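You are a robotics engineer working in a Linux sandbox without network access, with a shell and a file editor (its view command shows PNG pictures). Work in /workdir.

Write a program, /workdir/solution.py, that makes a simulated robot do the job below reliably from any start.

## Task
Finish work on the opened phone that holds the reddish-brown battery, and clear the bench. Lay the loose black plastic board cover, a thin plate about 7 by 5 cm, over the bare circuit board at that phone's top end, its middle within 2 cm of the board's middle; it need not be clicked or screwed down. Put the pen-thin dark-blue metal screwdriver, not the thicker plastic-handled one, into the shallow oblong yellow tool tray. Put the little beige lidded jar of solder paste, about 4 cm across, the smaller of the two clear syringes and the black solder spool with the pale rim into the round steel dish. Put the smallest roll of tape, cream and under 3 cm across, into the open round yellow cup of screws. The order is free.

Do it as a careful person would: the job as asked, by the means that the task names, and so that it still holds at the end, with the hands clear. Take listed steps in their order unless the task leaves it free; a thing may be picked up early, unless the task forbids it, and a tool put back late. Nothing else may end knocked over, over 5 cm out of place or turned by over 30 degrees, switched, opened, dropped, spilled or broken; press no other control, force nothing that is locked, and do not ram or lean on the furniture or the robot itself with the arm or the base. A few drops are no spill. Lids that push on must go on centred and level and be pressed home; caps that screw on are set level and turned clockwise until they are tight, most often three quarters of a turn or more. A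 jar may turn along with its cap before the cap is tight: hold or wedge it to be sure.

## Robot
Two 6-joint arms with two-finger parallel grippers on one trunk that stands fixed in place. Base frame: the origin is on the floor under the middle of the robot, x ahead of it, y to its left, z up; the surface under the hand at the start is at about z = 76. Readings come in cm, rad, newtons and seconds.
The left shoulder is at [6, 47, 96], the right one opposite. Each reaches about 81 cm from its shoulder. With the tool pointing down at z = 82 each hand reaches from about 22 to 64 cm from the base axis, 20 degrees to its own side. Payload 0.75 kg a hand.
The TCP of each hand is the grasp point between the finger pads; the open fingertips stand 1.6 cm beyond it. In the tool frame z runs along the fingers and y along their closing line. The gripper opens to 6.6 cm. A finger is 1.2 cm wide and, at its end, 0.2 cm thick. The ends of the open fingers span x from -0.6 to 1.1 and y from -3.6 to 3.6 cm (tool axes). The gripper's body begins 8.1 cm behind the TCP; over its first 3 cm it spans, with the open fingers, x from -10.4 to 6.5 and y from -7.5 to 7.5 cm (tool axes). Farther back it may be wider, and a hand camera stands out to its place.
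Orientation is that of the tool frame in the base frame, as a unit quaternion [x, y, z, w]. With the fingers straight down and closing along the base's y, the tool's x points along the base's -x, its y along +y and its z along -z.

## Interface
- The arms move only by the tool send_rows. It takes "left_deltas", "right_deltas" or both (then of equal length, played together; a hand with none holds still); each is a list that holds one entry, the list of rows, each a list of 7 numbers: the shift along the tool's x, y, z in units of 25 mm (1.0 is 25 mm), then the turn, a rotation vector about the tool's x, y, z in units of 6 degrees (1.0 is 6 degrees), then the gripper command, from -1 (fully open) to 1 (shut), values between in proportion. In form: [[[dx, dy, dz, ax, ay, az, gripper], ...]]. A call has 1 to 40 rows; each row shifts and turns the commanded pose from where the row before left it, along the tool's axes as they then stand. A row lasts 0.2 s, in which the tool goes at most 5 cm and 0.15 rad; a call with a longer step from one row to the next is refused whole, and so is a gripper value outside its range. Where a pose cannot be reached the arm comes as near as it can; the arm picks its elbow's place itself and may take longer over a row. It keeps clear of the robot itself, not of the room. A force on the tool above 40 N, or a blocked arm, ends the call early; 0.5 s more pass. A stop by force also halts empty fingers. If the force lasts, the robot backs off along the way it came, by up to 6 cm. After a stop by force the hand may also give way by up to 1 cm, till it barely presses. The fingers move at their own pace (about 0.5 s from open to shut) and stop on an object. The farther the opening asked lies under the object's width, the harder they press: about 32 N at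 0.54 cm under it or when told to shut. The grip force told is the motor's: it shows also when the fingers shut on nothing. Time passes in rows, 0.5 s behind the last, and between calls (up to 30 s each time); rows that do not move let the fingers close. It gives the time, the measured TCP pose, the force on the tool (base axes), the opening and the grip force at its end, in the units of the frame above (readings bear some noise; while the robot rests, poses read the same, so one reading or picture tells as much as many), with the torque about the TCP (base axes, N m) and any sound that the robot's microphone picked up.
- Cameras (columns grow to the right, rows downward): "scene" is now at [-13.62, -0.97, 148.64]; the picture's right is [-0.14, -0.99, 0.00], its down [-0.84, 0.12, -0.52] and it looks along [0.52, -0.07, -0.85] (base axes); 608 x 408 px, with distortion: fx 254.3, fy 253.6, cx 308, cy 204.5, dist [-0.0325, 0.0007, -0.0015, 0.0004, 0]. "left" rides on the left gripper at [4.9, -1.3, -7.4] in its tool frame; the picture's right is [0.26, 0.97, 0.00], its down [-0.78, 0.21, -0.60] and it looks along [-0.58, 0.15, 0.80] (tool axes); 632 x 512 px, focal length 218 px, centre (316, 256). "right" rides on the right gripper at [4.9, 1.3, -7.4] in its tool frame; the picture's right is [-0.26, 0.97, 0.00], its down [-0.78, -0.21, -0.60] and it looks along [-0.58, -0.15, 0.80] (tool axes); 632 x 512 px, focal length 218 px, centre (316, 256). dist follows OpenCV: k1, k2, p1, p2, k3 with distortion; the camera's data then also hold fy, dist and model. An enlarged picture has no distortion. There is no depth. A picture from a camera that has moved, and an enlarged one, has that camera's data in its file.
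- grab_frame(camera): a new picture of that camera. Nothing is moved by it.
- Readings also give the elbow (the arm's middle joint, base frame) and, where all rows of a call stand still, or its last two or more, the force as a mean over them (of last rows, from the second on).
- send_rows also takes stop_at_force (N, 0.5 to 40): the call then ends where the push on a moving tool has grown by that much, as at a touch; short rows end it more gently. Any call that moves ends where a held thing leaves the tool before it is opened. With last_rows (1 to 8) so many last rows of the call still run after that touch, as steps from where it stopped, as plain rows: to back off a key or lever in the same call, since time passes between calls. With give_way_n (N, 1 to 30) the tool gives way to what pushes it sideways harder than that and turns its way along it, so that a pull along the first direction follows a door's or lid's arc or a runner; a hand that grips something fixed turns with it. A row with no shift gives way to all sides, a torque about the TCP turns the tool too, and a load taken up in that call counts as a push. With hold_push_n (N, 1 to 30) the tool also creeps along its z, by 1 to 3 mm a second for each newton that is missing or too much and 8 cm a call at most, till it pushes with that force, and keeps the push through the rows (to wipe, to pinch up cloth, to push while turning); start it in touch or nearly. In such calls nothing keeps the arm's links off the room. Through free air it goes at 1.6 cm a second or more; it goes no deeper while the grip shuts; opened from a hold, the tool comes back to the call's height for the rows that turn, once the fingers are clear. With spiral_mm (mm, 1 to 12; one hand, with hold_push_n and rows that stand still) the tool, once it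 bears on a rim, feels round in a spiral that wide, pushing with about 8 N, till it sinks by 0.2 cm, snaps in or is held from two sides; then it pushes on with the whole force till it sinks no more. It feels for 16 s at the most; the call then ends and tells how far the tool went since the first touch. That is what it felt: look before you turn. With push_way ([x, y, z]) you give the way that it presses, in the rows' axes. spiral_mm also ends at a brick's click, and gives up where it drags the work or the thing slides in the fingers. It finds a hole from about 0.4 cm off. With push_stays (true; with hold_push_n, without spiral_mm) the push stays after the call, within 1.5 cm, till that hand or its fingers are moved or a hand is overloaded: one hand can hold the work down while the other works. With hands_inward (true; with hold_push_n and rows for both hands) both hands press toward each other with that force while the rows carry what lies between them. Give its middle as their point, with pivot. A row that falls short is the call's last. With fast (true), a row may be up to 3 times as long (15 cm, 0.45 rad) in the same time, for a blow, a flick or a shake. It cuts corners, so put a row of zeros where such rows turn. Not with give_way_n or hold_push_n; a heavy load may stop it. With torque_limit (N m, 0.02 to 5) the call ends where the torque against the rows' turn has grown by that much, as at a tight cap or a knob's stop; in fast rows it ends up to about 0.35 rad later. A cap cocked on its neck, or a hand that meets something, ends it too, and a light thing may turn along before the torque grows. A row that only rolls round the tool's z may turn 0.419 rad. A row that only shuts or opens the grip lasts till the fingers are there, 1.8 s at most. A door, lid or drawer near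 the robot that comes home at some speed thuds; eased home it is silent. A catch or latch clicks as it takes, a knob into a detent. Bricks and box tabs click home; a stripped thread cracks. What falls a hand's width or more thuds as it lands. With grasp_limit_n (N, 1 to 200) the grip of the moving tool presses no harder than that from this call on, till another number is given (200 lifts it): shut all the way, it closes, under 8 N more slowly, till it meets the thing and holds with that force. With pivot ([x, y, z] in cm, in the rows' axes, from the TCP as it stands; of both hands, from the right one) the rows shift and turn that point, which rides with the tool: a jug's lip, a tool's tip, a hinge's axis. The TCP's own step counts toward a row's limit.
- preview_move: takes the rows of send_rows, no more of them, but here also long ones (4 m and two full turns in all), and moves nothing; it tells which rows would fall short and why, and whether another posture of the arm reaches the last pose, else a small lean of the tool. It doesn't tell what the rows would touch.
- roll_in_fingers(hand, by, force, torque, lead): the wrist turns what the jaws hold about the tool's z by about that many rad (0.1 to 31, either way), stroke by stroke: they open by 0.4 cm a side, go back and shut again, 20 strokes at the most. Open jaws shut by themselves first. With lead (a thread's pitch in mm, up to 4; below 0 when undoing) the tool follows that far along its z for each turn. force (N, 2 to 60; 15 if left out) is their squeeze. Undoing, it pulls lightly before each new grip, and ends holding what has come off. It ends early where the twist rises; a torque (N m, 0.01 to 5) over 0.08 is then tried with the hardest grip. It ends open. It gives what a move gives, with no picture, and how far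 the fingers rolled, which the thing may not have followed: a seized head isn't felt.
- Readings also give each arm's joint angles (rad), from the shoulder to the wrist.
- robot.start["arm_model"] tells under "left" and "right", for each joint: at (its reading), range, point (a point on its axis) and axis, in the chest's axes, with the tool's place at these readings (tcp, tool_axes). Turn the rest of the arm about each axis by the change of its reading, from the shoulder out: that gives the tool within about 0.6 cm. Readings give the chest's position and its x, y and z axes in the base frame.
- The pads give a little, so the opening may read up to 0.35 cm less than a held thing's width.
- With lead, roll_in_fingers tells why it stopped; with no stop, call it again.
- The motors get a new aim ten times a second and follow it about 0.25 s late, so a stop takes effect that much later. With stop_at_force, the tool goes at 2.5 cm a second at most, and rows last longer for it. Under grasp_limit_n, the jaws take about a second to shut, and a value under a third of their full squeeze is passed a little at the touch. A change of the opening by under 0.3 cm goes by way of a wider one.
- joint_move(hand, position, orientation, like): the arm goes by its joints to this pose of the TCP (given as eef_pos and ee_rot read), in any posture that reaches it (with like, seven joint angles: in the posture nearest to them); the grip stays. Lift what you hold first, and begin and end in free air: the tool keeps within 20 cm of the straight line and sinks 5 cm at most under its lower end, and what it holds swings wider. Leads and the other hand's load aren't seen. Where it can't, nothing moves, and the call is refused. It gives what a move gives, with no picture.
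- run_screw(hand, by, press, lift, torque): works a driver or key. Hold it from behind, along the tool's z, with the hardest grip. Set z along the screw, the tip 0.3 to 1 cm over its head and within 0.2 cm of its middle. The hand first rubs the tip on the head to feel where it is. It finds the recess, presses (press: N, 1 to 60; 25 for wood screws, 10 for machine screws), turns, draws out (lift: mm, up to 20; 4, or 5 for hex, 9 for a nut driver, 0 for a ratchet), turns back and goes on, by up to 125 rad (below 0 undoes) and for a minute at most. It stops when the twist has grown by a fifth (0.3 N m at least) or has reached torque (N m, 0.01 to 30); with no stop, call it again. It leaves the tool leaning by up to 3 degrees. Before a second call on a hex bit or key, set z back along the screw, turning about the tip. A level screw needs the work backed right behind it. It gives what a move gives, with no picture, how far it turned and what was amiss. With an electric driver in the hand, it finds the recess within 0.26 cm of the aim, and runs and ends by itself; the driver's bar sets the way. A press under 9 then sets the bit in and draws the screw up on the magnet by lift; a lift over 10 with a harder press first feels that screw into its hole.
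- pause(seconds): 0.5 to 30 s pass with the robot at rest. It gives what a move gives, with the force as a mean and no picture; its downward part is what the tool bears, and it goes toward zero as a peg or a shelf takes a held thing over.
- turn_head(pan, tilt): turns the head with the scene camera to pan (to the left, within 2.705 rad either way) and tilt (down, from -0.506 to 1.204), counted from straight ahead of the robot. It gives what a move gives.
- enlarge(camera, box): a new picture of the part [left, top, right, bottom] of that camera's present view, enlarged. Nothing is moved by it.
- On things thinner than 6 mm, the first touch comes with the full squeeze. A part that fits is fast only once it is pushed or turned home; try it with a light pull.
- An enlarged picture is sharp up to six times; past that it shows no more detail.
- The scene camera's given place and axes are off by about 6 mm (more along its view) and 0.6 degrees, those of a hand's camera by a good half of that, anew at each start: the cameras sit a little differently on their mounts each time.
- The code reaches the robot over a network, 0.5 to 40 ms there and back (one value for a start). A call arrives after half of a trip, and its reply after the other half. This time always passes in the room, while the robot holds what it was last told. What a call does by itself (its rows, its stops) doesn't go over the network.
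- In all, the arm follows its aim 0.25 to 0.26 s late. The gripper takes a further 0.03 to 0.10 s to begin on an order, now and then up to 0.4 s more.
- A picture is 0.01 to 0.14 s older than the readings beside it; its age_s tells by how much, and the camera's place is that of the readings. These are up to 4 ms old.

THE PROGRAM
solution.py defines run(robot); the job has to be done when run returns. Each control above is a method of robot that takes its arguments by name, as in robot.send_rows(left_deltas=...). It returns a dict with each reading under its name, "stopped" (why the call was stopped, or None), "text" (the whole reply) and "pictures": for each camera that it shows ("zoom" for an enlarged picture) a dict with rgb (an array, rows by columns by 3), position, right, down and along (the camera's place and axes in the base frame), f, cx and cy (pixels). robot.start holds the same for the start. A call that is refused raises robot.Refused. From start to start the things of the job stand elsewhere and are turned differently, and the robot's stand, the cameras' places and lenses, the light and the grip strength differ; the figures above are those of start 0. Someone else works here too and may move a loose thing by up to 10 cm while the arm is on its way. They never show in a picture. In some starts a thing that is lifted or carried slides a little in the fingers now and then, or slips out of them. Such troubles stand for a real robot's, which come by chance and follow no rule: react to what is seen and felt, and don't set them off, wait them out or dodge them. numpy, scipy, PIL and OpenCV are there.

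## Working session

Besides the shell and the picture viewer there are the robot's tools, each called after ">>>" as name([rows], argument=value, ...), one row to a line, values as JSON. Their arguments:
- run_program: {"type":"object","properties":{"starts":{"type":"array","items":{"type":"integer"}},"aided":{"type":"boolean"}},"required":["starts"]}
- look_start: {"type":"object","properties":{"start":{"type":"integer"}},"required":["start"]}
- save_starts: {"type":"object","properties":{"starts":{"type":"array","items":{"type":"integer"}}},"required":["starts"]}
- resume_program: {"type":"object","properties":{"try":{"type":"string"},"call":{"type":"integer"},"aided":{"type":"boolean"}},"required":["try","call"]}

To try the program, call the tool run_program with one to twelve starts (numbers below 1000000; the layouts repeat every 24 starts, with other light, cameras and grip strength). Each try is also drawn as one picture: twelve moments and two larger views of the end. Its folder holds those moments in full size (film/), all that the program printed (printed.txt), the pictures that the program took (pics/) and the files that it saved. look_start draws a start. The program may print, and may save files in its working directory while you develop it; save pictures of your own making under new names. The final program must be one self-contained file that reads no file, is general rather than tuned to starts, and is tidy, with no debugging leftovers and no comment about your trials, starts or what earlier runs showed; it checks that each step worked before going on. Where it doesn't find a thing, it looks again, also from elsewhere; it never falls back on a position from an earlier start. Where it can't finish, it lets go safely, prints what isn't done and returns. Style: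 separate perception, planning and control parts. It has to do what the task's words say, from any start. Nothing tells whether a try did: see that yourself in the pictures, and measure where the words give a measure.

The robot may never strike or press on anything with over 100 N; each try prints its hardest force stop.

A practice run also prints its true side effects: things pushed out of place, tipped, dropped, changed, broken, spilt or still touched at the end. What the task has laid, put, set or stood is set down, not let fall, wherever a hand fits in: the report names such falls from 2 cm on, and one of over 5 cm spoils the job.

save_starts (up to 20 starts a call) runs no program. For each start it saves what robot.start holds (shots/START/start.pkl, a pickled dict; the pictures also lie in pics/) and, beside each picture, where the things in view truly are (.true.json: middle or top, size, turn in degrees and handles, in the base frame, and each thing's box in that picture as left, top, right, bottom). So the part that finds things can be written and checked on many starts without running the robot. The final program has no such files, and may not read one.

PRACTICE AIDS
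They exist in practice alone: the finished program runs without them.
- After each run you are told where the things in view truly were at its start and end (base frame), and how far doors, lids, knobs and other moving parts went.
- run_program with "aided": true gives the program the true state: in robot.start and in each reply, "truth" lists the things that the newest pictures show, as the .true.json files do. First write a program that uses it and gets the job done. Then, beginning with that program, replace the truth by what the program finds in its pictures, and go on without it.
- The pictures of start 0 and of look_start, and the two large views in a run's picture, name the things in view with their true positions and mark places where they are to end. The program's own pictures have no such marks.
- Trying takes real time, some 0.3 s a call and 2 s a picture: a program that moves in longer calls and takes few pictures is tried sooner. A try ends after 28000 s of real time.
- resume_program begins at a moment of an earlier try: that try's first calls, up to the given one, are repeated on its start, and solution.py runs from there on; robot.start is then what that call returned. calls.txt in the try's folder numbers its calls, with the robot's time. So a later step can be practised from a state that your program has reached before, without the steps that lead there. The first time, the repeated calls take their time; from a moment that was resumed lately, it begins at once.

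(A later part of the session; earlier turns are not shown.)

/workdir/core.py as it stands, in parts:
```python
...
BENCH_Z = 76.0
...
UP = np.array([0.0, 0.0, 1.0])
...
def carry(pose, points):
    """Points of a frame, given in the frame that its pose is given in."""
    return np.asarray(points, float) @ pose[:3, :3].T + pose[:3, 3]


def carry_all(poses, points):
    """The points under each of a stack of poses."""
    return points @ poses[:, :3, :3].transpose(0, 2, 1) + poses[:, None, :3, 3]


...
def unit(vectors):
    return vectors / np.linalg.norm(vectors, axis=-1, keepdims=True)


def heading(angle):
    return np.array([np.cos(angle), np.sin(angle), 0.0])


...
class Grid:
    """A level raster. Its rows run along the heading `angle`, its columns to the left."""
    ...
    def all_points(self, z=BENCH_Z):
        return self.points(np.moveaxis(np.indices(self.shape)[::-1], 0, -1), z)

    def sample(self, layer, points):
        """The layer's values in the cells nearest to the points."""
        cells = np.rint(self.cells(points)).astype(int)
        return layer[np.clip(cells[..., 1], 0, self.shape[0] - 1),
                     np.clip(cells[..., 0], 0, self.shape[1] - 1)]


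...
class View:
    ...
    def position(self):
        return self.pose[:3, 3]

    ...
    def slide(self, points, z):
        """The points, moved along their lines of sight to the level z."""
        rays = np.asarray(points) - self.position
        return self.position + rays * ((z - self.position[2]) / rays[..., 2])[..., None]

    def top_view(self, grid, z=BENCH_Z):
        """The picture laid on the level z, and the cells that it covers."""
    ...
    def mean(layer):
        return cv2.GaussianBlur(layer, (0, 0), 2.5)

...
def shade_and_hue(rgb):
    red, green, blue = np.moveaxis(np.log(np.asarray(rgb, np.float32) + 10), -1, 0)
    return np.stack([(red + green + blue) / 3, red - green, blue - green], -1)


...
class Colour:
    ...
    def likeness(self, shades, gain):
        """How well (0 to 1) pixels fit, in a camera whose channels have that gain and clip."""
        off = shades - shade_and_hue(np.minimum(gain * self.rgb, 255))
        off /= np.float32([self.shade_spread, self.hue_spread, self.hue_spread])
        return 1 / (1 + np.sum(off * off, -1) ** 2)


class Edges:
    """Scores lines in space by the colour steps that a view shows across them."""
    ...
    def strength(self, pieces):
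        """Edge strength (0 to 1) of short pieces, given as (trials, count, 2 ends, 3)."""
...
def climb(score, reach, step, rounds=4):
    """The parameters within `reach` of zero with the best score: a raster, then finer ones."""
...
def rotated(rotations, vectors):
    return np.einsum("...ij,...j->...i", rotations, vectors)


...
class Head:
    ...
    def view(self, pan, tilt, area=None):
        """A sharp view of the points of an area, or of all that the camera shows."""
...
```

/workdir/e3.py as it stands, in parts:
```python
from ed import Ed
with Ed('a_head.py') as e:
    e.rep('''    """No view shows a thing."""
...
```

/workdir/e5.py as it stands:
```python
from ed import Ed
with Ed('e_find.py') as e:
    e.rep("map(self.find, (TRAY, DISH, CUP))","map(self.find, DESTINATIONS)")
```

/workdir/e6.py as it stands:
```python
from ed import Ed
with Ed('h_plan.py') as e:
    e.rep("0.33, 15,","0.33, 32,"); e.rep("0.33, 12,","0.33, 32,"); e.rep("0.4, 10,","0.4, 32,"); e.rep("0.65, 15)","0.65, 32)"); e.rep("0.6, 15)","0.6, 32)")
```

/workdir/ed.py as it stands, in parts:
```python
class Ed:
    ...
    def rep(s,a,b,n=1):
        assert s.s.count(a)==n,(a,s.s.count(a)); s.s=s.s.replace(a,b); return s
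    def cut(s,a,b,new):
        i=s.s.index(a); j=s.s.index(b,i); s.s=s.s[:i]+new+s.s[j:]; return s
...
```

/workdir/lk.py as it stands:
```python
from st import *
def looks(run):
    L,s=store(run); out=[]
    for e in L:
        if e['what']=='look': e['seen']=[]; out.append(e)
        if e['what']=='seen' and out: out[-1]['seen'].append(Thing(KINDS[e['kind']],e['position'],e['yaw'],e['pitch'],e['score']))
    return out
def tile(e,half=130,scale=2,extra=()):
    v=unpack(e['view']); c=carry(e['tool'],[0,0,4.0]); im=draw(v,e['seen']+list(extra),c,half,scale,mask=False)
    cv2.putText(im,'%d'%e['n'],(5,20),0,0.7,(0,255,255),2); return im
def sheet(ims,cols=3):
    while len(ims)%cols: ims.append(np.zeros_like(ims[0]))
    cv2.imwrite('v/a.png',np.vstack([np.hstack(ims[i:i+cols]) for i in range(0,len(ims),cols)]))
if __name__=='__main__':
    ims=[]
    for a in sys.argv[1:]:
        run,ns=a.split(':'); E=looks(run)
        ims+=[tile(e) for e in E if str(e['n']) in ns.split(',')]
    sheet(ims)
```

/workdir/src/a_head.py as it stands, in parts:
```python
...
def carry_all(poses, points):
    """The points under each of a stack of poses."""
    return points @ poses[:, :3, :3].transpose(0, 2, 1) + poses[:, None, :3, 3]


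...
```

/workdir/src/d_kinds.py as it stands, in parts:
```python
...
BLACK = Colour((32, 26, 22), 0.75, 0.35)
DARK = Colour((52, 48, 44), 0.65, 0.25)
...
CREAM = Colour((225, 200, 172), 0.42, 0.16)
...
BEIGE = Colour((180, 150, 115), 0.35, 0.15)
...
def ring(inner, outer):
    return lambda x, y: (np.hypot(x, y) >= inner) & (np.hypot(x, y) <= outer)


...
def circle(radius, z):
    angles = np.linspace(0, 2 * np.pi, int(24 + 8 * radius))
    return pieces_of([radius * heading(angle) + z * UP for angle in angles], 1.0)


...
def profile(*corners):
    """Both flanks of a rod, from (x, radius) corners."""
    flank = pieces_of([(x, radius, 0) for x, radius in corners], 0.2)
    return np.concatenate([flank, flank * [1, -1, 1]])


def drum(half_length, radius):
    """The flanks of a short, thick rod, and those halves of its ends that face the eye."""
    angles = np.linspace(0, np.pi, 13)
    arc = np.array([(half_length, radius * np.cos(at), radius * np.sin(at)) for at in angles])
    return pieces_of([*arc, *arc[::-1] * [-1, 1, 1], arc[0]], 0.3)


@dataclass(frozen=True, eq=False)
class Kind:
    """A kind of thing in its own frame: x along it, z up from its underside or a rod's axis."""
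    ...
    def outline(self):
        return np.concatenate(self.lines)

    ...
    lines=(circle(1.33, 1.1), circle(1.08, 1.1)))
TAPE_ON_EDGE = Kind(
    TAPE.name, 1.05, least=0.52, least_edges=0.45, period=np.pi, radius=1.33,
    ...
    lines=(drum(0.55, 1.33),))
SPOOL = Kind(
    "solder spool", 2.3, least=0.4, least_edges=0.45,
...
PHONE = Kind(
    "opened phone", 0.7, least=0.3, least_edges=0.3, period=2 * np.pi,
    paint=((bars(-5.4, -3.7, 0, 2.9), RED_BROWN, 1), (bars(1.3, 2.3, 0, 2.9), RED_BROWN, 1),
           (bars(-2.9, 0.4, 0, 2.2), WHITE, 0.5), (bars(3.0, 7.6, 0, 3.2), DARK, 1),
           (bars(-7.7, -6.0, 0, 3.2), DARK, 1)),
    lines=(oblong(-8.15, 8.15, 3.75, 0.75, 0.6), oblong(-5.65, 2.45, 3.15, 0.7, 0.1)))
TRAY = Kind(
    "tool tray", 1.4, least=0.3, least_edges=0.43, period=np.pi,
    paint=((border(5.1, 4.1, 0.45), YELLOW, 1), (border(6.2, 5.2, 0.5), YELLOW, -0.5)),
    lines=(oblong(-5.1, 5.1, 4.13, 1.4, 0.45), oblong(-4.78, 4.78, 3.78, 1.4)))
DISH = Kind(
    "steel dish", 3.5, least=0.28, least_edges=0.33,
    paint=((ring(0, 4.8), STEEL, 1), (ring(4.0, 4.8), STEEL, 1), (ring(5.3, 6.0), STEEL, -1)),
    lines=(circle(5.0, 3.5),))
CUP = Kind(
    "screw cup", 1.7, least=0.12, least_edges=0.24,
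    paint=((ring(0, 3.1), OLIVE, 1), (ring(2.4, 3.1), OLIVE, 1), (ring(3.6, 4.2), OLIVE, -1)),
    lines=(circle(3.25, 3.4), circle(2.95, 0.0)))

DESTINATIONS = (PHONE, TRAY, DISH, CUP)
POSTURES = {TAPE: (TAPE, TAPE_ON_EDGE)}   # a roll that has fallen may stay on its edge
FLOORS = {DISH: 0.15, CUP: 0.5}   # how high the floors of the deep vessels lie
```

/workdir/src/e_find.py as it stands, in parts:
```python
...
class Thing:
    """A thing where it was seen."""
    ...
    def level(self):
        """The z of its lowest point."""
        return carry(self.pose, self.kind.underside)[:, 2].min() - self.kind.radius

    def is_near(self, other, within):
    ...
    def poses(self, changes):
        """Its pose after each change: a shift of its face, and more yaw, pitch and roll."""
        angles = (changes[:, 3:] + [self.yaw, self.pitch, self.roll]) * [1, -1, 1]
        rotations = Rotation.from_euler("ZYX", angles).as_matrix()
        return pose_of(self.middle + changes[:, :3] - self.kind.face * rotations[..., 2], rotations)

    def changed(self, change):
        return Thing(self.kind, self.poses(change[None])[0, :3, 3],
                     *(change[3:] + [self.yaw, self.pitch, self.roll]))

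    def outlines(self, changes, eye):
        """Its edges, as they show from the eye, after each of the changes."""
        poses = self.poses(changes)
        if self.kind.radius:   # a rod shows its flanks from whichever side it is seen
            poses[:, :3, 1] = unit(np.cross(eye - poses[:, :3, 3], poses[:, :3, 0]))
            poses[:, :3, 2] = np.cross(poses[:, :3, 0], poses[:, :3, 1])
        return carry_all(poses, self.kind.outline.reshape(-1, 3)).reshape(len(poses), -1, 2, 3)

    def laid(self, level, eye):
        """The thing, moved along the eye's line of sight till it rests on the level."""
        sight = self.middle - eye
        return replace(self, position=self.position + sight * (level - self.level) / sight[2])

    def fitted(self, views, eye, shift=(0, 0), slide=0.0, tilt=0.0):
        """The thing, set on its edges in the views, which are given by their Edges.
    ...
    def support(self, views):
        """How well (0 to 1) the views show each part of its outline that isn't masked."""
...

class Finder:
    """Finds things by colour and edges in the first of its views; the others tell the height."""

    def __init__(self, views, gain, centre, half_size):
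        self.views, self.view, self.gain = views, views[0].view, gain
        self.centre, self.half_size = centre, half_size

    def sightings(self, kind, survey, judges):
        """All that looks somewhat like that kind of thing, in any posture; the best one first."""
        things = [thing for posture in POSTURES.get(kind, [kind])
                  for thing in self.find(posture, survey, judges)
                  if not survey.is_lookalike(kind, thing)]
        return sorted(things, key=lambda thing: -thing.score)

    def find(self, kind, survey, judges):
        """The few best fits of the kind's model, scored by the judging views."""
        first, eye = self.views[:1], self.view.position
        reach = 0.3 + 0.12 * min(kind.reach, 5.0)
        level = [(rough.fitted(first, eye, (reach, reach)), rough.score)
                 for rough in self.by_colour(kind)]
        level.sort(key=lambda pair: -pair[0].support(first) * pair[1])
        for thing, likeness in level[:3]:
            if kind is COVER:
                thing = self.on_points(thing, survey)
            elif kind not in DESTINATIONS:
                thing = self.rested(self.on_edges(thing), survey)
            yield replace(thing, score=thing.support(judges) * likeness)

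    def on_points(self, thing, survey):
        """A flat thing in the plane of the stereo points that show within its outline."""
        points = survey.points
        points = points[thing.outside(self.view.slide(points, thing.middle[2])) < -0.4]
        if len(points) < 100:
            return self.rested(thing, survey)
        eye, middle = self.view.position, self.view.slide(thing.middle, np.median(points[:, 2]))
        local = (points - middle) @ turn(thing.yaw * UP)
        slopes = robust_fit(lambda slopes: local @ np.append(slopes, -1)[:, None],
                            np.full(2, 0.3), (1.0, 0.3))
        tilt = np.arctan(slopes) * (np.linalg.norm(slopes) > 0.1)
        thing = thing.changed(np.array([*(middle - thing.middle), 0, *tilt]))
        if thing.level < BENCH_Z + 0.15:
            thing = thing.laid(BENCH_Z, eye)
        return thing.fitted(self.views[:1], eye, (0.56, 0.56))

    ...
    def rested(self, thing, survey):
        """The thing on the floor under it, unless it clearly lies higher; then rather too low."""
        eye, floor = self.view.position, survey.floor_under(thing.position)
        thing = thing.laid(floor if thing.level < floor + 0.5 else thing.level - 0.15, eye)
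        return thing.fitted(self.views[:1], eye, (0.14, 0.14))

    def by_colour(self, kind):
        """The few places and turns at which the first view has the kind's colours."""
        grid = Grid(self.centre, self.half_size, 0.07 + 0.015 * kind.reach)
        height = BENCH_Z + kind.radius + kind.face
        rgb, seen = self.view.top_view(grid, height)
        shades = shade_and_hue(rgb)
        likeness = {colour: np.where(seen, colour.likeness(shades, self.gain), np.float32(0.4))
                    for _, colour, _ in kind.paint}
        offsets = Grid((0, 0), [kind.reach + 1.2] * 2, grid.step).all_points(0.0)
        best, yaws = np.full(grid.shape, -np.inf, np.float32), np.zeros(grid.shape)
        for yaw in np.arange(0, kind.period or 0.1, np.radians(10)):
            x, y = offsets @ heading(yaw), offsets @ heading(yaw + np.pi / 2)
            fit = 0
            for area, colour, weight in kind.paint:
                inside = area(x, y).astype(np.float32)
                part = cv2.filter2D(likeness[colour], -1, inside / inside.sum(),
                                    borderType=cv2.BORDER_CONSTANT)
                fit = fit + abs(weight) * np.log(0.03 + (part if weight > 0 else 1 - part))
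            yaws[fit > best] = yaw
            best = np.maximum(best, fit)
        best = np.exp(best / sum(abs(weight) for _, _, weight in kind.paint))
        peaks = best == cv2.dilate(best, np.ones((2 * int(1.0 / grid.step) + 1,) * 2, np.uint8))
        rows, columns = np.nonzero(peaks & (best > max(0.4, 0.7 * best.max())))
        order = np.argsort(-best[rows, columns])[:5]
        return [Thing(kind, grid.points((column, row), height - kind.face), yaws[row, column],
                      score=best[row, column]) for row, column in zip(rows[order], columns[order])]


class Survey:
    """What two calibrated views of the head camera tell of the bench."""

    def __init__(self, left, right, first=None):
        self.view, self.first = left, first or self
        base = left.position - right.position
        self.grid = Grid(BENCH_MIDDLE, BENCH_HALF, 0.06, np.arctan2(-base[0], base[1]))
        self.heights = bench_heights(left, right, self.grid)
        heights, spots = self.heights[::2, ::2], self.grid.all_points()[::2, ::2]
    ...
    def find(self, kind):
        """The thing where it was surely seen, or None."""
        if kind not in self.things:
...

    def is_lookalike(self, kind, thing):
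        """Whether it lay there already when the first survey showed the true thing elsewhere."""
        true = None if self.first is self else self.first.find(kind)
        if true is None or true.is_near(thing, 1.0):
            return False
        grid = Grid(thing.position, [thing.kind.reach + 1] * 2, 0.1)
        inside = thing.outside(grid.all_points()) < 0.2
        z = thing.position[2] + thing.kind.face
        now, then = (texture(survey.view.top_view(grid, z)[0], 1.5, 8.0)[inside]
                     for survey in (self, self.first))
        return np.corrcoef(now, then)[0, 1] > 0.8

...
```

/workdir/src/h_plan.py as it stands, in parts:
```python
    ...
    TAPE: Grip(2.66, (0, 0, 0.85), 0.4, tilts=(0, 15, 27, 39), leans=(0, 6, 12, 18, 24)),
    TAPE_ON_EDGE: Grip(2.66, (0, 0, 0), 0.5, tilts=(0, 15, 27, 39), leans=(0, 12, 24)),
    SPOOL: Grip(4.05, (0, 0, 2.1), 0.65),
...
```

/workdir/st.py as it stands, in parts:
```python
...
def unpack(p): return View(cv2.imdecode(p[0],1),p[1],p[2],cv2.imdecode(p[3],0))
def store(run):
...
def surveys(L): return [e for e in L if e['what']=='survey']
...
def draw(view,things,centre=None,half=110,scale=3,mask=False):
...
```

View /workdir/v/a.png

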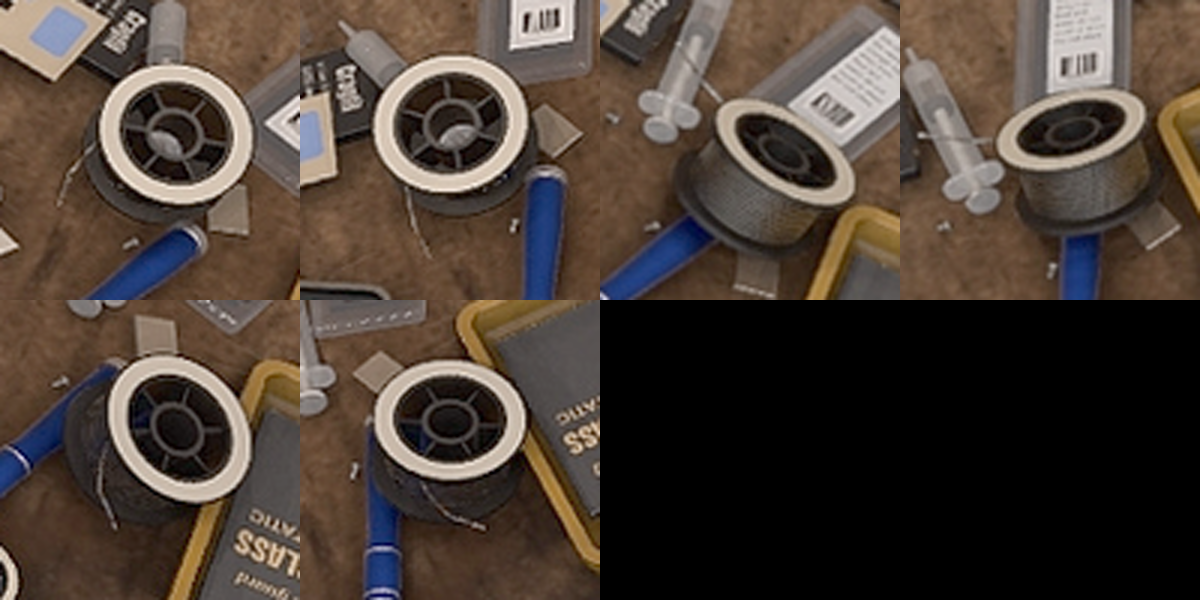

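```bash
cd /workdir && cat ed.py build.py t1.py | head -50; cat > e7.py <<'E'
from ed import Ed
with Ed('d_kinds.py') as e:
    e.cut('def drum(half_length, radius):','@dataclass(frozen=True, eq=False)\nclass Kind:','''def drum(*corners):
    """Both flanks of a short, thick rod, and the rims of its ends."""
    rims = [circle(radius, x)[..., [2, 0, 1]] for x, radius in (corners[0], corners[-1])]
    return np.concatenate([profile(*corners), *rims])


''')
    e.cut('TAPE_ON_EDGE = Kind(','SPOOL = Kind(','')
    e.cut('DESTINATIONS = (PHONE','FLOORS =','''# What has slipped from the fingers may lie on its side, with its top towards +x, or overturned.
TAPE_ON_SIDE = replace(
    TAPE, face=0.0, radius=1.33, period=np.pi, lines=(drum((-0.55, 1.33), (0.55, 1.33)),))
SPOOL_ON_SIDE = replace(
    SPOOL, face=0.0, radius=2.03, period=2 * np.pi,
    lines=(drum((-1.15, 2.03), (-0.9, 1.7), (0.9, 1.7), (1.15, 2.03)),))
JAR_ON_SIDE = replace(
    JAR, face=0.0, radius=1.62, period=2 * np.pi,
    lines=(drum((-1.45, 1.52), (0.45, 1.55), (0.5, 1.7), (1.45, 1.66)),))
SPOOL_OVERTURNED = replace(SPOOL, lines=(circle(2.0, 2.3),))
JAR_OVERTURNED = replace(JAR, lines=(circle(1.52, 2.9),))
FALLEN = {TAPE: (TAPE_ON_SIDE, TAPE), SPOOL: (SPOOL_ON_SIDE, SPOOL_OVERTURNED),
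          JAR: (JAR_ON_SIDE, JAR_OVERTURNED)}

DESTINATIONS = (PHONE, TRAY, DISH, CUP)
''')
with Ed('e_find.py') as e:
    e.rep('''        return carry(self.pose, self.kind.underside)[:, 2].min() - self.kind.radius
''','''        lowest = carry(self.pose, self.kind.underside)[:, 2].min()
        return lowest - self.kind.radius * abs(np.cos(self.pitch))
''')
    e.cut('''        poses = self.poses(changes)
        if self.kind.radius:''','    def laid(self','''        poses, points = self.poses(changes), self.kind.outline.reshape(-1, 3)
        if self.kind.radius:   # a rod shows its flanks, and all the rim of the end facing the eye
            sights = eye - poses[:, :3, 3]
            poses[:, :3, 1] = unit(np.cross(sights, poses[:, :3, 0]))
            poses[:, :3, 2] = np.cross(poses[:, :3, 0], poses[:, :3, 1])
            averted = np.outer(np.sum(sights * poses[:, :3, 0], 1), points[:, 0]) < 0
            points = np.where(averted[..., None] & (points < 0) & (UP > 0), -points, points)
        return carry_all(poses, points).reshape(len(poses), -1, 2, 3)

''')
    e.cut('''        things = [thing for posture in POSTURES''','    def find(self, kind, survey, judges):','''        things = [thing for thing in self.find(kind, survey, judges)
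                  if not survey.is_lookalike(kind, thing)]
        return sorted(things, key=lambda thing: -thing.score)

''')
    e.rep('looks somewhat like that kind of thing, in any posture; the best','looks somewhat like that kind of thing; the best')
    e.rep('''    def on_points(self, thing, survey):''','''    def find_fallen(self, kind, survey):
        """The best fits of a drum, in any posture, where its colours have newly appeared."""
        side, eye = FALLEN[kind][0], self.view.position
        grid, height = Grid(self.centre, self.half_size, 0.1), BENCH_Z + side.radius
        shades = shade_and_hue(self.view.top_view(grid, height)[0])
        fits = survey.novelty(grid, height) * np.max(
            [colour.likeness(shades, self.gain) for _, colour, _ in kind.paint], 0)
        fits = cv2.GaussianBlur(fits, (0, 0), 0.5 * side.reach / grid.step)
        blurred = Edges(self.view, 2.0)
        for row, column in peaks_of(fits, grid, 0.1):
            rough = Thing(side, grid.points((column, row), height))
            thing = rough.changed(climb(
                lambda changes: blurred.strength(rough.outlines(changes, eye)).mean(-1),
                [0.8, 0.8, 0, side.period / 2, np.pi / 2, 0], [0.2, 0.2, 1, 0.26, 0.26, 1])[0])
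            thing = thing.fitted(self.views[:1], eye, (0.3, 0.3), tilt=0.12)
            thing = thing.laid(BENCH_Z + 1.5, eye).fitted(self.views[1:], eye, slide=2.0)
            thing = self.rested(thing, survey)
            yield replace(thing, score=thing.support(self.views)), fits[row, column]

    def on_points(self, thing, survey):''')
    e.cut('''        peaks = best == cv2.dilate(''','class Survey:','''        return [Thing(kind, grid.points((column, row), height - kind.face), yaws[row, column],
                      score=best[row, column])
                for row, column in peaks_of(best, grid, max(0.4, 0.7 * best.max()))]


''')
    e.rep('''class Finder:''','''def peaks_of(fits, grid, least):
    """(row, column) of the few highest peaks that lie well apart."""
    peaks = fits == cv2.dilate(fits, np.ones((2 * int(1.0 / grid.step) + 1,) * 2, np.uint8))
    return sorted(np.argwhere(peaks & (fits > least)), key=lambda cell: -fits[tuple(cell)])[:5]


class Finder:''')
    e.rep('''    def is_lookalike(self, kind, thing):''','''    def novelty(self, grid, z):
        """How much (0 to 1) each cell of a top view has changed since the first survey."""
        now, then = (shade_and_hue(survey.view.top_view(grid, z)[0] / survey.gain)
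                     for survey in (self, self.first))
        change = np.sum((cv2.GaussianBlur(now - then, (0, 0), 1.0) / [0.2, 0.1, 0.1]) ** 2, -1)
        return change / (1 + change)

    def is_lookalike(self, kind, thing):''')
with Ed('h_plan.py') as e:
    e.rep('TAPE_ON_EDGE:','TAPE_ON_SIDE:')
E
python3 e7.py && python3 build.py
cat > t62.py <<'E'
from st import *
from lk import sheet
import time
# fallen fits: kind run:idx ...
K={'jar':JAR,'spool':SPOOL,'tape':TAPE}; ims=[]
for a in sys.argv[1:]:
    k,run,i=a.split(':'); kind=K[k]; L,s=store(run); S=surveys(L); first=Survey(*[unpack(v) for v in S[0]['views']]); e=S[int(i)-1]; sv=Survey(*[unpack(v) for v in e['views']],first)
    t=e['truth'].get(kind.name); c=np.array(t['centre']); t0=time.time(); X=sorted(sv.finder.find_fallen(kind,sv),key=lambda x:-x[0].score)
    print(a,c,t['yaw'],t['tilt'],'%.1fs'%(time.time()-t0),[(x.position.round(1).tolist(),round(np.degrees(x.yaw)),round(np.degrees(x.pitch)),round(float(x.score),2),round(float(f),2)) for x,f in X[:3]])
    ims+=[draw(unpack(e['views'][0]),[x for x,f in X[:1]],c,45,3)]
sheet(ims,5)
E
python3 - <<'E'
from st import *
for d in sorted(glob.glob('runs/026*')+glob.glob('runs/029*')):
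    L,s=store(d[5:]); print(d[5:],[(i+1,e['truth']['small tape roll']['tilt']) for i,e in enumerate(surveys(L)) if e['truth'].get('small tape roll',{}).get('tilt',0)>25][:5])
E
```

```text
class Ed:
    def __init__(s,p): s.p='/workdir/src/'+p if '/' not in p else p; s.s=open(s.p).read()
    def rep(s,a,b,n=1):
        assert s.s.count(a)==n,(a,s.s.count(a)); s.s=s.s.replace(a,b); return s
    def cut(s,a,b,new):
        i=s.s.index(a); j=s.s.index(b,i); s.s=s.s[:i]+new+s.s[j:]; return s
    def __enter__(s): return s
    def __exit__(s,t,*a):
        if t is None: open(s.p,'w').write(s.s)
import glob,sys
src=''.join(open(f).read() for f in sorted(glob.glob('/workdir/src/[a-y]_*.py')))
open('/workdir/core.py','w').write(src)
import build, pickle, time, sys
from core import *
np.set_printoptions(precision=3,suppress=True,linewidth=160)
def load(s):
    L=pickle.load(open(f'runs/009_start{s}/log.pkl','rb'))
    return L,lambda tag:View.mosaic([View.of(e['pic']) for e in L if e['tag']==tag])
def cmap(h,hi,lo=0):
    im=cv2.applyColorMap(np.clip((np.nan_to_num(h)-lo)/(hi-lo)*255,0,255).astype(np.uint8),cv2.COLORMAP_TURBO); im[np.isnan(h)]=0; return im[::-1,::-1]
if __name__=='__main__':
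  for s in (0,3,7,15):
    L,V=load(s); a,b=V('bench0'),V('bench1'); t=time.time()
    g=Grid((43.5,0),(21.5,30),0.06)
    m,(a2,b2)=calibrate_head(a,b,g); print(s,m[:3],np.degrees(m[3:]),time.time()-t,a2.position-b2.position)
    base=a2.position-b2.position; g=Grid((43.5,0),(21.5,30),0.06,np.arctan2(base[1],base[0])-np.pi/2)
    h=stereo_heights(a2,b2,g,22); print(time.time()-t, np.isnan(h).mean())
    cv2.imwrite(f'v/h{s}.png',cmap(h,4,-0.5))
026_start74 []
026_start76 [(2, 42), (3, 90), (4, 90), (5, 90), (6, 90)]
026_start77 [(2, 89), (3, 89), (4, 89), (5, 89), (6, 89)]
026_start79 []
026_start80 [(2, 90), (3, 90), (4, 90), (5, 90), (6, 90)]
026_start82 []
029_start91 [(3, 34)]
029_start92 [(3, 119), (4, 90)]
029_start94 [(3, 133), (4, 133), (5, 133), (6, 133), (7, 133)]
029_start95 []
029_start97 []
029_start98 [(3, 58), (4, 58), (5, 58), (6, 58), (7, 58)]
```

```bash
cd /workdir && python3 - <<'E'
from ed import Ed
with Ed('a_head.py') as e:
    e.rep('''    """The points under each of a stack of poses."""''','''    """The points, or each of a stack of them, under each of a stack of poses."""''')
E
python3 t62.py jar:034_start151:7 jar:034_start151:6 spool:035_start54:3 spool:035_start55:3 spool:035_start48:3 tape:026_start76:2 tape:026_start76:3 tape:026_start77:2 tape:026_start80:2 tape:029_start91:3 tape:029_start92:3 tape:029_start92:4 tape:029_start94:3 tape:029_start98:3 jar:035_start50:3 2>&1 | cut -c1-260
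```

```text
jar:034_start151:7 [24.5  2.  77.6] -122.0 84 26.3s [([24.3, 2.0, 78.0], 106, -65, 0.54, 0.59), ([40.3, 18.6, 78.7], -158, 48, 0.37, 0.27), ([36.5, 5.4, 79.0], -42, 45, 0.36, 0.23)]
jar:034_start151:6 [26.5  7.  77.4] -90.0 0 25.1s [([40.3, 18.5, 78.7], -156, 47, 0.42, 0.27), ([36.2, 5.6, 79.0], -36, 29, 0.4, 0.23), ([31.3, 6.6, 78.1], -176, 60, 0.32, 0.16)]
spool:035_start54:3 [46.4 -1.6 78.1] -153.0 21 25.3s [([45.7, -2.1, 78.3], 155, 44, 0.45, 0.64), ([27.0, 11.7, 78.7], -167, -30, 0.21, 0.55), ([53.3, -11.5, 80.7], -93, 10, 0.21, 0.17)]
spool:035_start55:3 [41.9 -7.7 77.9] -54.0 16 25.9s [([42.0, -7.7, 78.3], 157, 37, 0.48, 0.72), ([26.4, 2.1, 78.0], 3, -58, 0.44, 0.39), ([26.8, 6.0, 79.1], 177, 60, 0.27, 0.67)]
spool:035_start48:3 [46.   0.4 77.9] -74.0 21 20.8s [([46.4, 0.1, 78.2], -181, 48, 0.61, 0.66), ([64.0, 22.9, 78.2], -180, -48, 0.49, 0.14), ([20.2, 29.1, 78.3], -98, -21, 0.18, 0.22)]
tape:026_start76:2 [40.  16.4 77.3] -48.0 42 14.3s [([40.0, 16.2, 77.2], 17, -53, 0.75, 0.27), ([38.7, 5.0, 77.4], 54, 24, 0.61, 0.24), ([39.5, 14.1, 77.4], 56, 28, 0.49, 0.2)]
tape:026_start76:3 [40.4 15.9 77.4] -84.0 90 12.7s [([40.4, 15.9, 77.3], 13, -48, 0.71, 0.57), ([40.2, 3.9, 77.4], 56, 22, 0.55, 0.17), ([53.7, 28.2, 77.3], 20, 45, 0.51, 0.2)]
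tape:026_start77:2 [41.1 19.9 77.4] -12.0 89 6.7s [([41.0, 19.5, 77.4], 5, -25, 0.54, 0.51)]
tape:026_start80:2 [41.3 14.4 77.4] 0.0 90 13.4s [([41.2, 14.5, 77.3], 92, 2, 0.74, 0.5), ([51.8, 23.2, 77.4], 29, 41, 0.57, 0.32), ([46.4, 21.4, 77.4], -9, 41, 0.54, 0.27)]
tape:029_start91:3 [40.3 15.9 77.2] -50.0 34 9.9s [([39.6, 16.0, 78.0], 19, -53, 0.81, 0.21), ([40.1, 16.3, 77.7], 14, -54, 0.73, 0.2), ([46.7, 15.4, 77.4], -40, 30, 0.57, 0.22)]
tape:029_start92:3 [41.  19.  77.4] 10.0 119 9.6s [([41.1, 19.0, 77.4], 89, 30, 0.67, 0.6)]
tape:029_start92:4 [41.4 22.5 77.8] -2.0 90 15.6s [([41.2, 22.6, 77.9], 94, 9, 0.59, 0.54), ([37.8, 5.8, 77.4], 56, 22, 0.56, 0.3), ([39.2, 4.9, 77.4], 56, 22, 0.56, 0.3)]
tape:029_start94:3 [40.5 19.  77.4] 45.0 133 9.6s [([40.5, 19.0, 77.3], 24, -52, 0.62, 0.49)]
tape:029_start98:3 [39.5 17.2 77.4] -25.0 58 16.5s [([39.5, 17.3, 77.7], 24, -54, 0.7, 0.36), ([36.1, 17.6, 77.4], 57, 28, 0.57, 0.18), ([52.1, 27.9, 77.3], 29, 45, 0.56, 0.14)]
jar:035_start50:3 [26.4  6.2 77.5] -86.0 4 19.2s [([26.3, 6.3, 77.6], 189, 85, 0.72, 0.66), ([49.4, -4.5, 78.1], 0, -55, 0.43, 0.46), ([45.1, -0.1, 80.5], -171, 45, 0.24, 0.11)]
```

View /workdir/v/a.png

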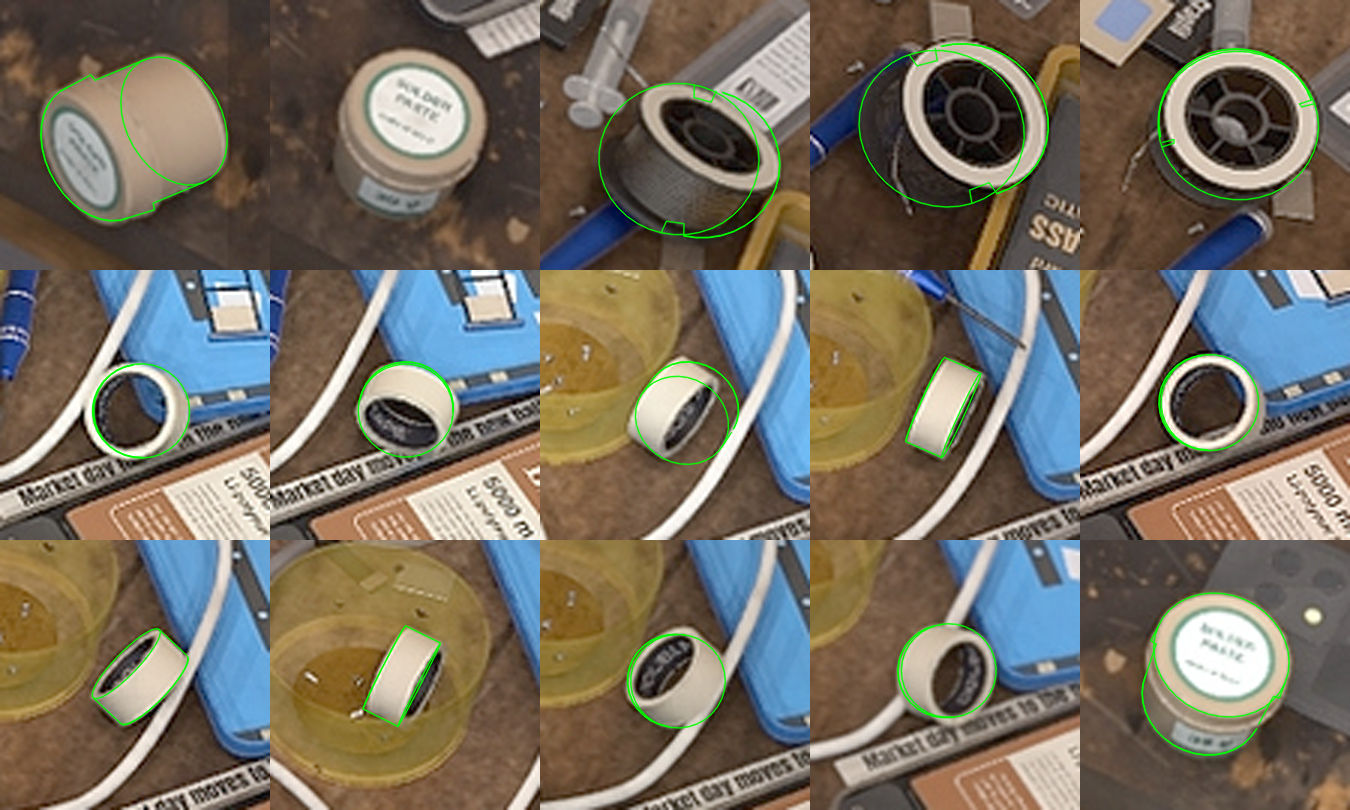

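```bash
cd /workdir && cat > e8.py <<'E'
from ed import Ed
with Ed('d_kinds.py') as e:
    e.cut('# What has slipped from the fingers may lie','DESTINATIONS = (PHONE','''# What has slipped from the fingers may lie on its side, with its top towards +x, or overturned.
TAPE_ON_SIDE = replace(
    TAPE, face=0.0, radius=1.33, period=np.pi, paint=((ring(0, 9), CREAM, 1),),
    lines=(drum((-0.55, 1.33), (0.55, 1.33)),))
SPOOL_ON_SIDE = replace(
    SPOOL, face=0.0, radius=2.03, period=2 * np.pi, paint=((ring(0, 9), DARK, 1),),
    lines=(drum((-1.15, 2.03), (-0.9, 1.7), (0.9, 1.7), (1.15, 2.03)),))
JAR_ON_SIDE = replace(
    JAR, face=0.0, radius=1.62, period=2 * np.pi, paint=((ring(0, 9), BEIGE, 1),),
    lines=(drum((-1.45, 1.52), (0.45, 1.55), (0.5, 1.7), (1.45, 1.66)),))
SPOOL_OVERTURNED = replace(SPOOL, paint=((ring(0, 9), BLACK, 1),), lines=(circle(2.0, 2.3),))
JAR_OVERTURNED = replace(JAR, paint=((ring(0, 9), BEIGE, 1),), lines=(circle(1.52, 2.9),))
FALLEN = {TAPE: (TAPE_ON_SIDE, TAPE), SPOOL: (SPOOL_ON_SIDE, SPOOL_OVERTURNED),
          JAR: (JAR_ON_SIDE, JAR_OVERTURNED)}

''')
with Ed('e_find.py') as e:
    e.cut('    def find_fallen(self, kind, survey):','    def on_points(self','''    def find_fallen(self, kind, survey):
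        """The best fits of a drum, in any posture, where its colours have newly appeared."""
        side, eye = FALLEN[kind][0], self.view.position
        grid, height = Grid(self.centre, self.half_size, 0.08), BENCH_Z + side.radius
        shades = shade_and_hue(self.view.top_view(grid, height)[0])
        novelty, patches = survey.novelty(grid, height), []
        for points, normals, colour, weight in coat(kind):
            likeness = colour.likeness(shades, self.gain)
            proof = (np.log((0.15 + likeness) * (0.1 + novelty) / PRIOR) if weight > 0
                     else np.log((1.1 - likeness) / HOLE))
            patches.append((points, normals, cv2.GaussianBlur(proof, (0, 0), 1.0), weight))

        def fit(thing, changes):
            poses = thing.poses(changes)
            sights = rotated(poses[:, :3, :3].transpose(0, 2, 1), unit(eye - poses[:, :3, 3]))
            return sum(np.sum(np.maximum(sights @ normals.T, 0) * grid.sample(
                proof, self.view.slide(carry_all(poses, points), height)), 1)
                for points, normals, proof, _ in patches) / side.reach ** 2

        fits = np.max([proof for _, _, proof, weight in patches if weight > 0], 0)
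        fits = cv2.GaussianBlur(fits, (0, 0), 0.5 * side.reach / grid.step)
        for row, column in peaks_of(fits, grid, 0.3):
            rough = Thing(side, grid.points((column, row), height))
            change, likeness = climb(
                lambda changes: fit(rough, changes),
                [0.8, 0.8, 0, side.period / 2, np.pi / 2, 0], [0.4, 0.4, 1, 0.39, 0.39, 1])
            thing = rough.changed(change)
            self.first_fit = thing
            thing = thing.fitted(self.views[:1], eye, (0.3, 0.3), tilt=0.12)
            thing = thing.laid(BENCH_Z + 1.5, eye).fitted(self.views[1:], eye, slide=2.0)
            thing = self.rested(thing, survey)
            yield replace(thing, score=thing.support(self.views)), likeness, self.first_fit

''')
    e.rep('''class Finder:''','''PRIOR, HOLE = 0.12, 0.5


def coat(kind):
    """A drum's painted patches in the frame of its side: points, their area vectors, paint."""
    side, overturned = FALLEN[kind]
    half, radius = kind.face / 2, side.radius
    step = radius / 5
    flat = Grid((0, 0), (radius, radius), step).all_points(0.0).reshape(-1, 3)
    flat = flat[np.linalg.norm(flat, axis=1) < radius]
    for posture, way in ((kind, 1), (overturned, -1)):
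        for area, colour, weight in posture.paint:
            points = flat[area(flat[:, 0], flat[:, 1])][:, [2, 0, 1]] + [way * half, 0, 0]
            if len(points):
                yield points, np.tile([way * step ** 2, 0, 0], (len(points), 1)), colour, weight
    spokes = np.array([np.roll(heading(angle), 1) for angle in np.arange(24) * np.pi / 12])
    points = np.concatenate([radius * spokes + [part * half, 0, 0]
                             for part in (-0.8, -0.4, 0, 0.4, 0.8)])
    yield points, np.tile(spokes, (5, 1)) * radius * np.pi / 12 * 0.4 * half, *side.paint[0][1:]


class Finder:''')
E
python3 e8.py && python3 build.py && python3 - <<'E'
s=open('/workdir/t62.py').read()
s=s.replace("key=lambda x:-x[0].score","key=lambda x:-x[0].score*x[1]").replace("for x,f in X[:3]","for x,f,_ in X[:2]").replace("[x for x,f in X[:1]]","X and [X[0][0],X[0][2]]")
open('/workdir/t62.py','w').write(s)
E
cat > set62.txt <<'E'
jar:034_start151:7 jar:034_start151:6 spool:035_start54:3 spool:035_start55:3 spool:035_start48:3 tape:026_start76:2 tape:026_start76:3 tape:026_start77:2 tape:026_start80:2 tape:029_start91:3 tape:029_start92:3 tape:029_start92:4 tape:029_start94:3 tape:029_start98:3 jar:035_start50:3
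E
python3 t62.py $(cat set62.txt) 2>&1 | cut -c1-200
```

```text
jar:034_start151:7 [24.5  2.  77.6] -122.0 84 8.4s [([24.4, 2.1, 77.7], 146, 3, 0.7, 4.35), ([40.1, 18.9, 78.7], 12, -50, 0.4, 1.71)]
jar:034_start151:6 [26.5  7.  77.4] -90.0 0 7.7s [([37.4, 4.3, 78.7], 151, 8, 0.29, 1.38), ([40.2, 18.5, 78.5], -101, -21, 0.24, 1.63)]
spool:035_start54:3 [46.4 -1.6 78.1] -153.0 21 9.2s [([45.6, -2.1, 78.0], -20, 61, 0.43, 4.47), ([26.1, 12.9, 78.1], -78, -55, 0.14, 3.77)]
spool:035_start55:3 [41.9 -7.7 77.9] -54.0 16 8.7s [([42.4, -7.7, 77.8], -113, 70, 0.42, 4.96), ([26.7, 6.7, 78.3], 12, -14, 0.16, 4.84)]
spool:035_start48:3 [46.   0.4 77.9] -74.0 21 9.1s [([46.3, 0.1, 78.0], -171, 59, 0.51, 4.61), ([27.2, 11.9, 78.0], -68, -61, 0.13, 4.78)]
tape:026_start76:2 [40.  16.4 77.3] -48.0 42 9.2s [([39.8, 16.3, 77.4], -22, -31, 0.7, 2.7), ([39.2, 4.9, 77.4], -119, -32, 0.46, 2.11)]
tape:026_start76:3 [40.4 15.9 77.4] -84.0 90 8.9s [([40.4, 15.8, 77.4], 4, 8, 0.77, 3.4), ([37.9, 11.7, 78.2], -34, 30, 0.5, 2.19)]
tape:026_start77:2 [41.1 19.9 77.4] -12.0 89 8.2s [([41.1, 20.0, 77.4], 81, 4, 0.76, 3.26)]
tape:026_start80:2 [41.3 14.4 77.4] 0.0 90 7.6s [([41.2, 14.4, 77.3], 90, 0, 0.77, 3.23), ([48.5, 20.8, 77.1], 76, 63, 0.34, 2.03)]
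tape:029_start91:3 [40.3 15.9 77.2] -50.0 34 7.6s [([40.2, 16.0, 77.3], -28, -45, 0.77, 2.54), ([40.1, 15.9, 77.4], -25, -35, 0.77, 2.55)]
tape:029_start92:3 [41.  19.  77.4] 10.0 119 6.3s [([41.0, 19.0, 77.4], -92, -30, 0.68, 3.3), ([62.5, 9.1, 77.6], 0, 49, 0.28, 1.08)]
tape:029_start92:4 [41.4 22.5 77.8] -2.0 90 8.4s [([41.3, 22.4, 77.8], -90, -2, 0.69, 3.26), ([37.2, 6.2, 77.4], 55, 23, 0.58, 2.33)]
tape:029_start94:3 [40.5 19.  77.4] 45.0 133 6.3s [([40.6, 19.0, 77.4], -66, -41, 0.59, 3.33), ([58.4, 11.4, 77.4], 3, 24, 0.1, 0.49)]
tape:029_start98:3 [39.5 17.2 77.4] -25.0 58 6.5s [([39.5, 17.3, 77.4], 79, -25, 0.71, 3.14)]
jar:035_start50:3 [26.4  6.2 77.5] -86.0 4 6.8s [([26.4, 6.3, 77.5], 116, 91, 0.66, 3.28), ([53.0, -1.6, 78.2], -45, -50, 0.48, 2.2)]
```

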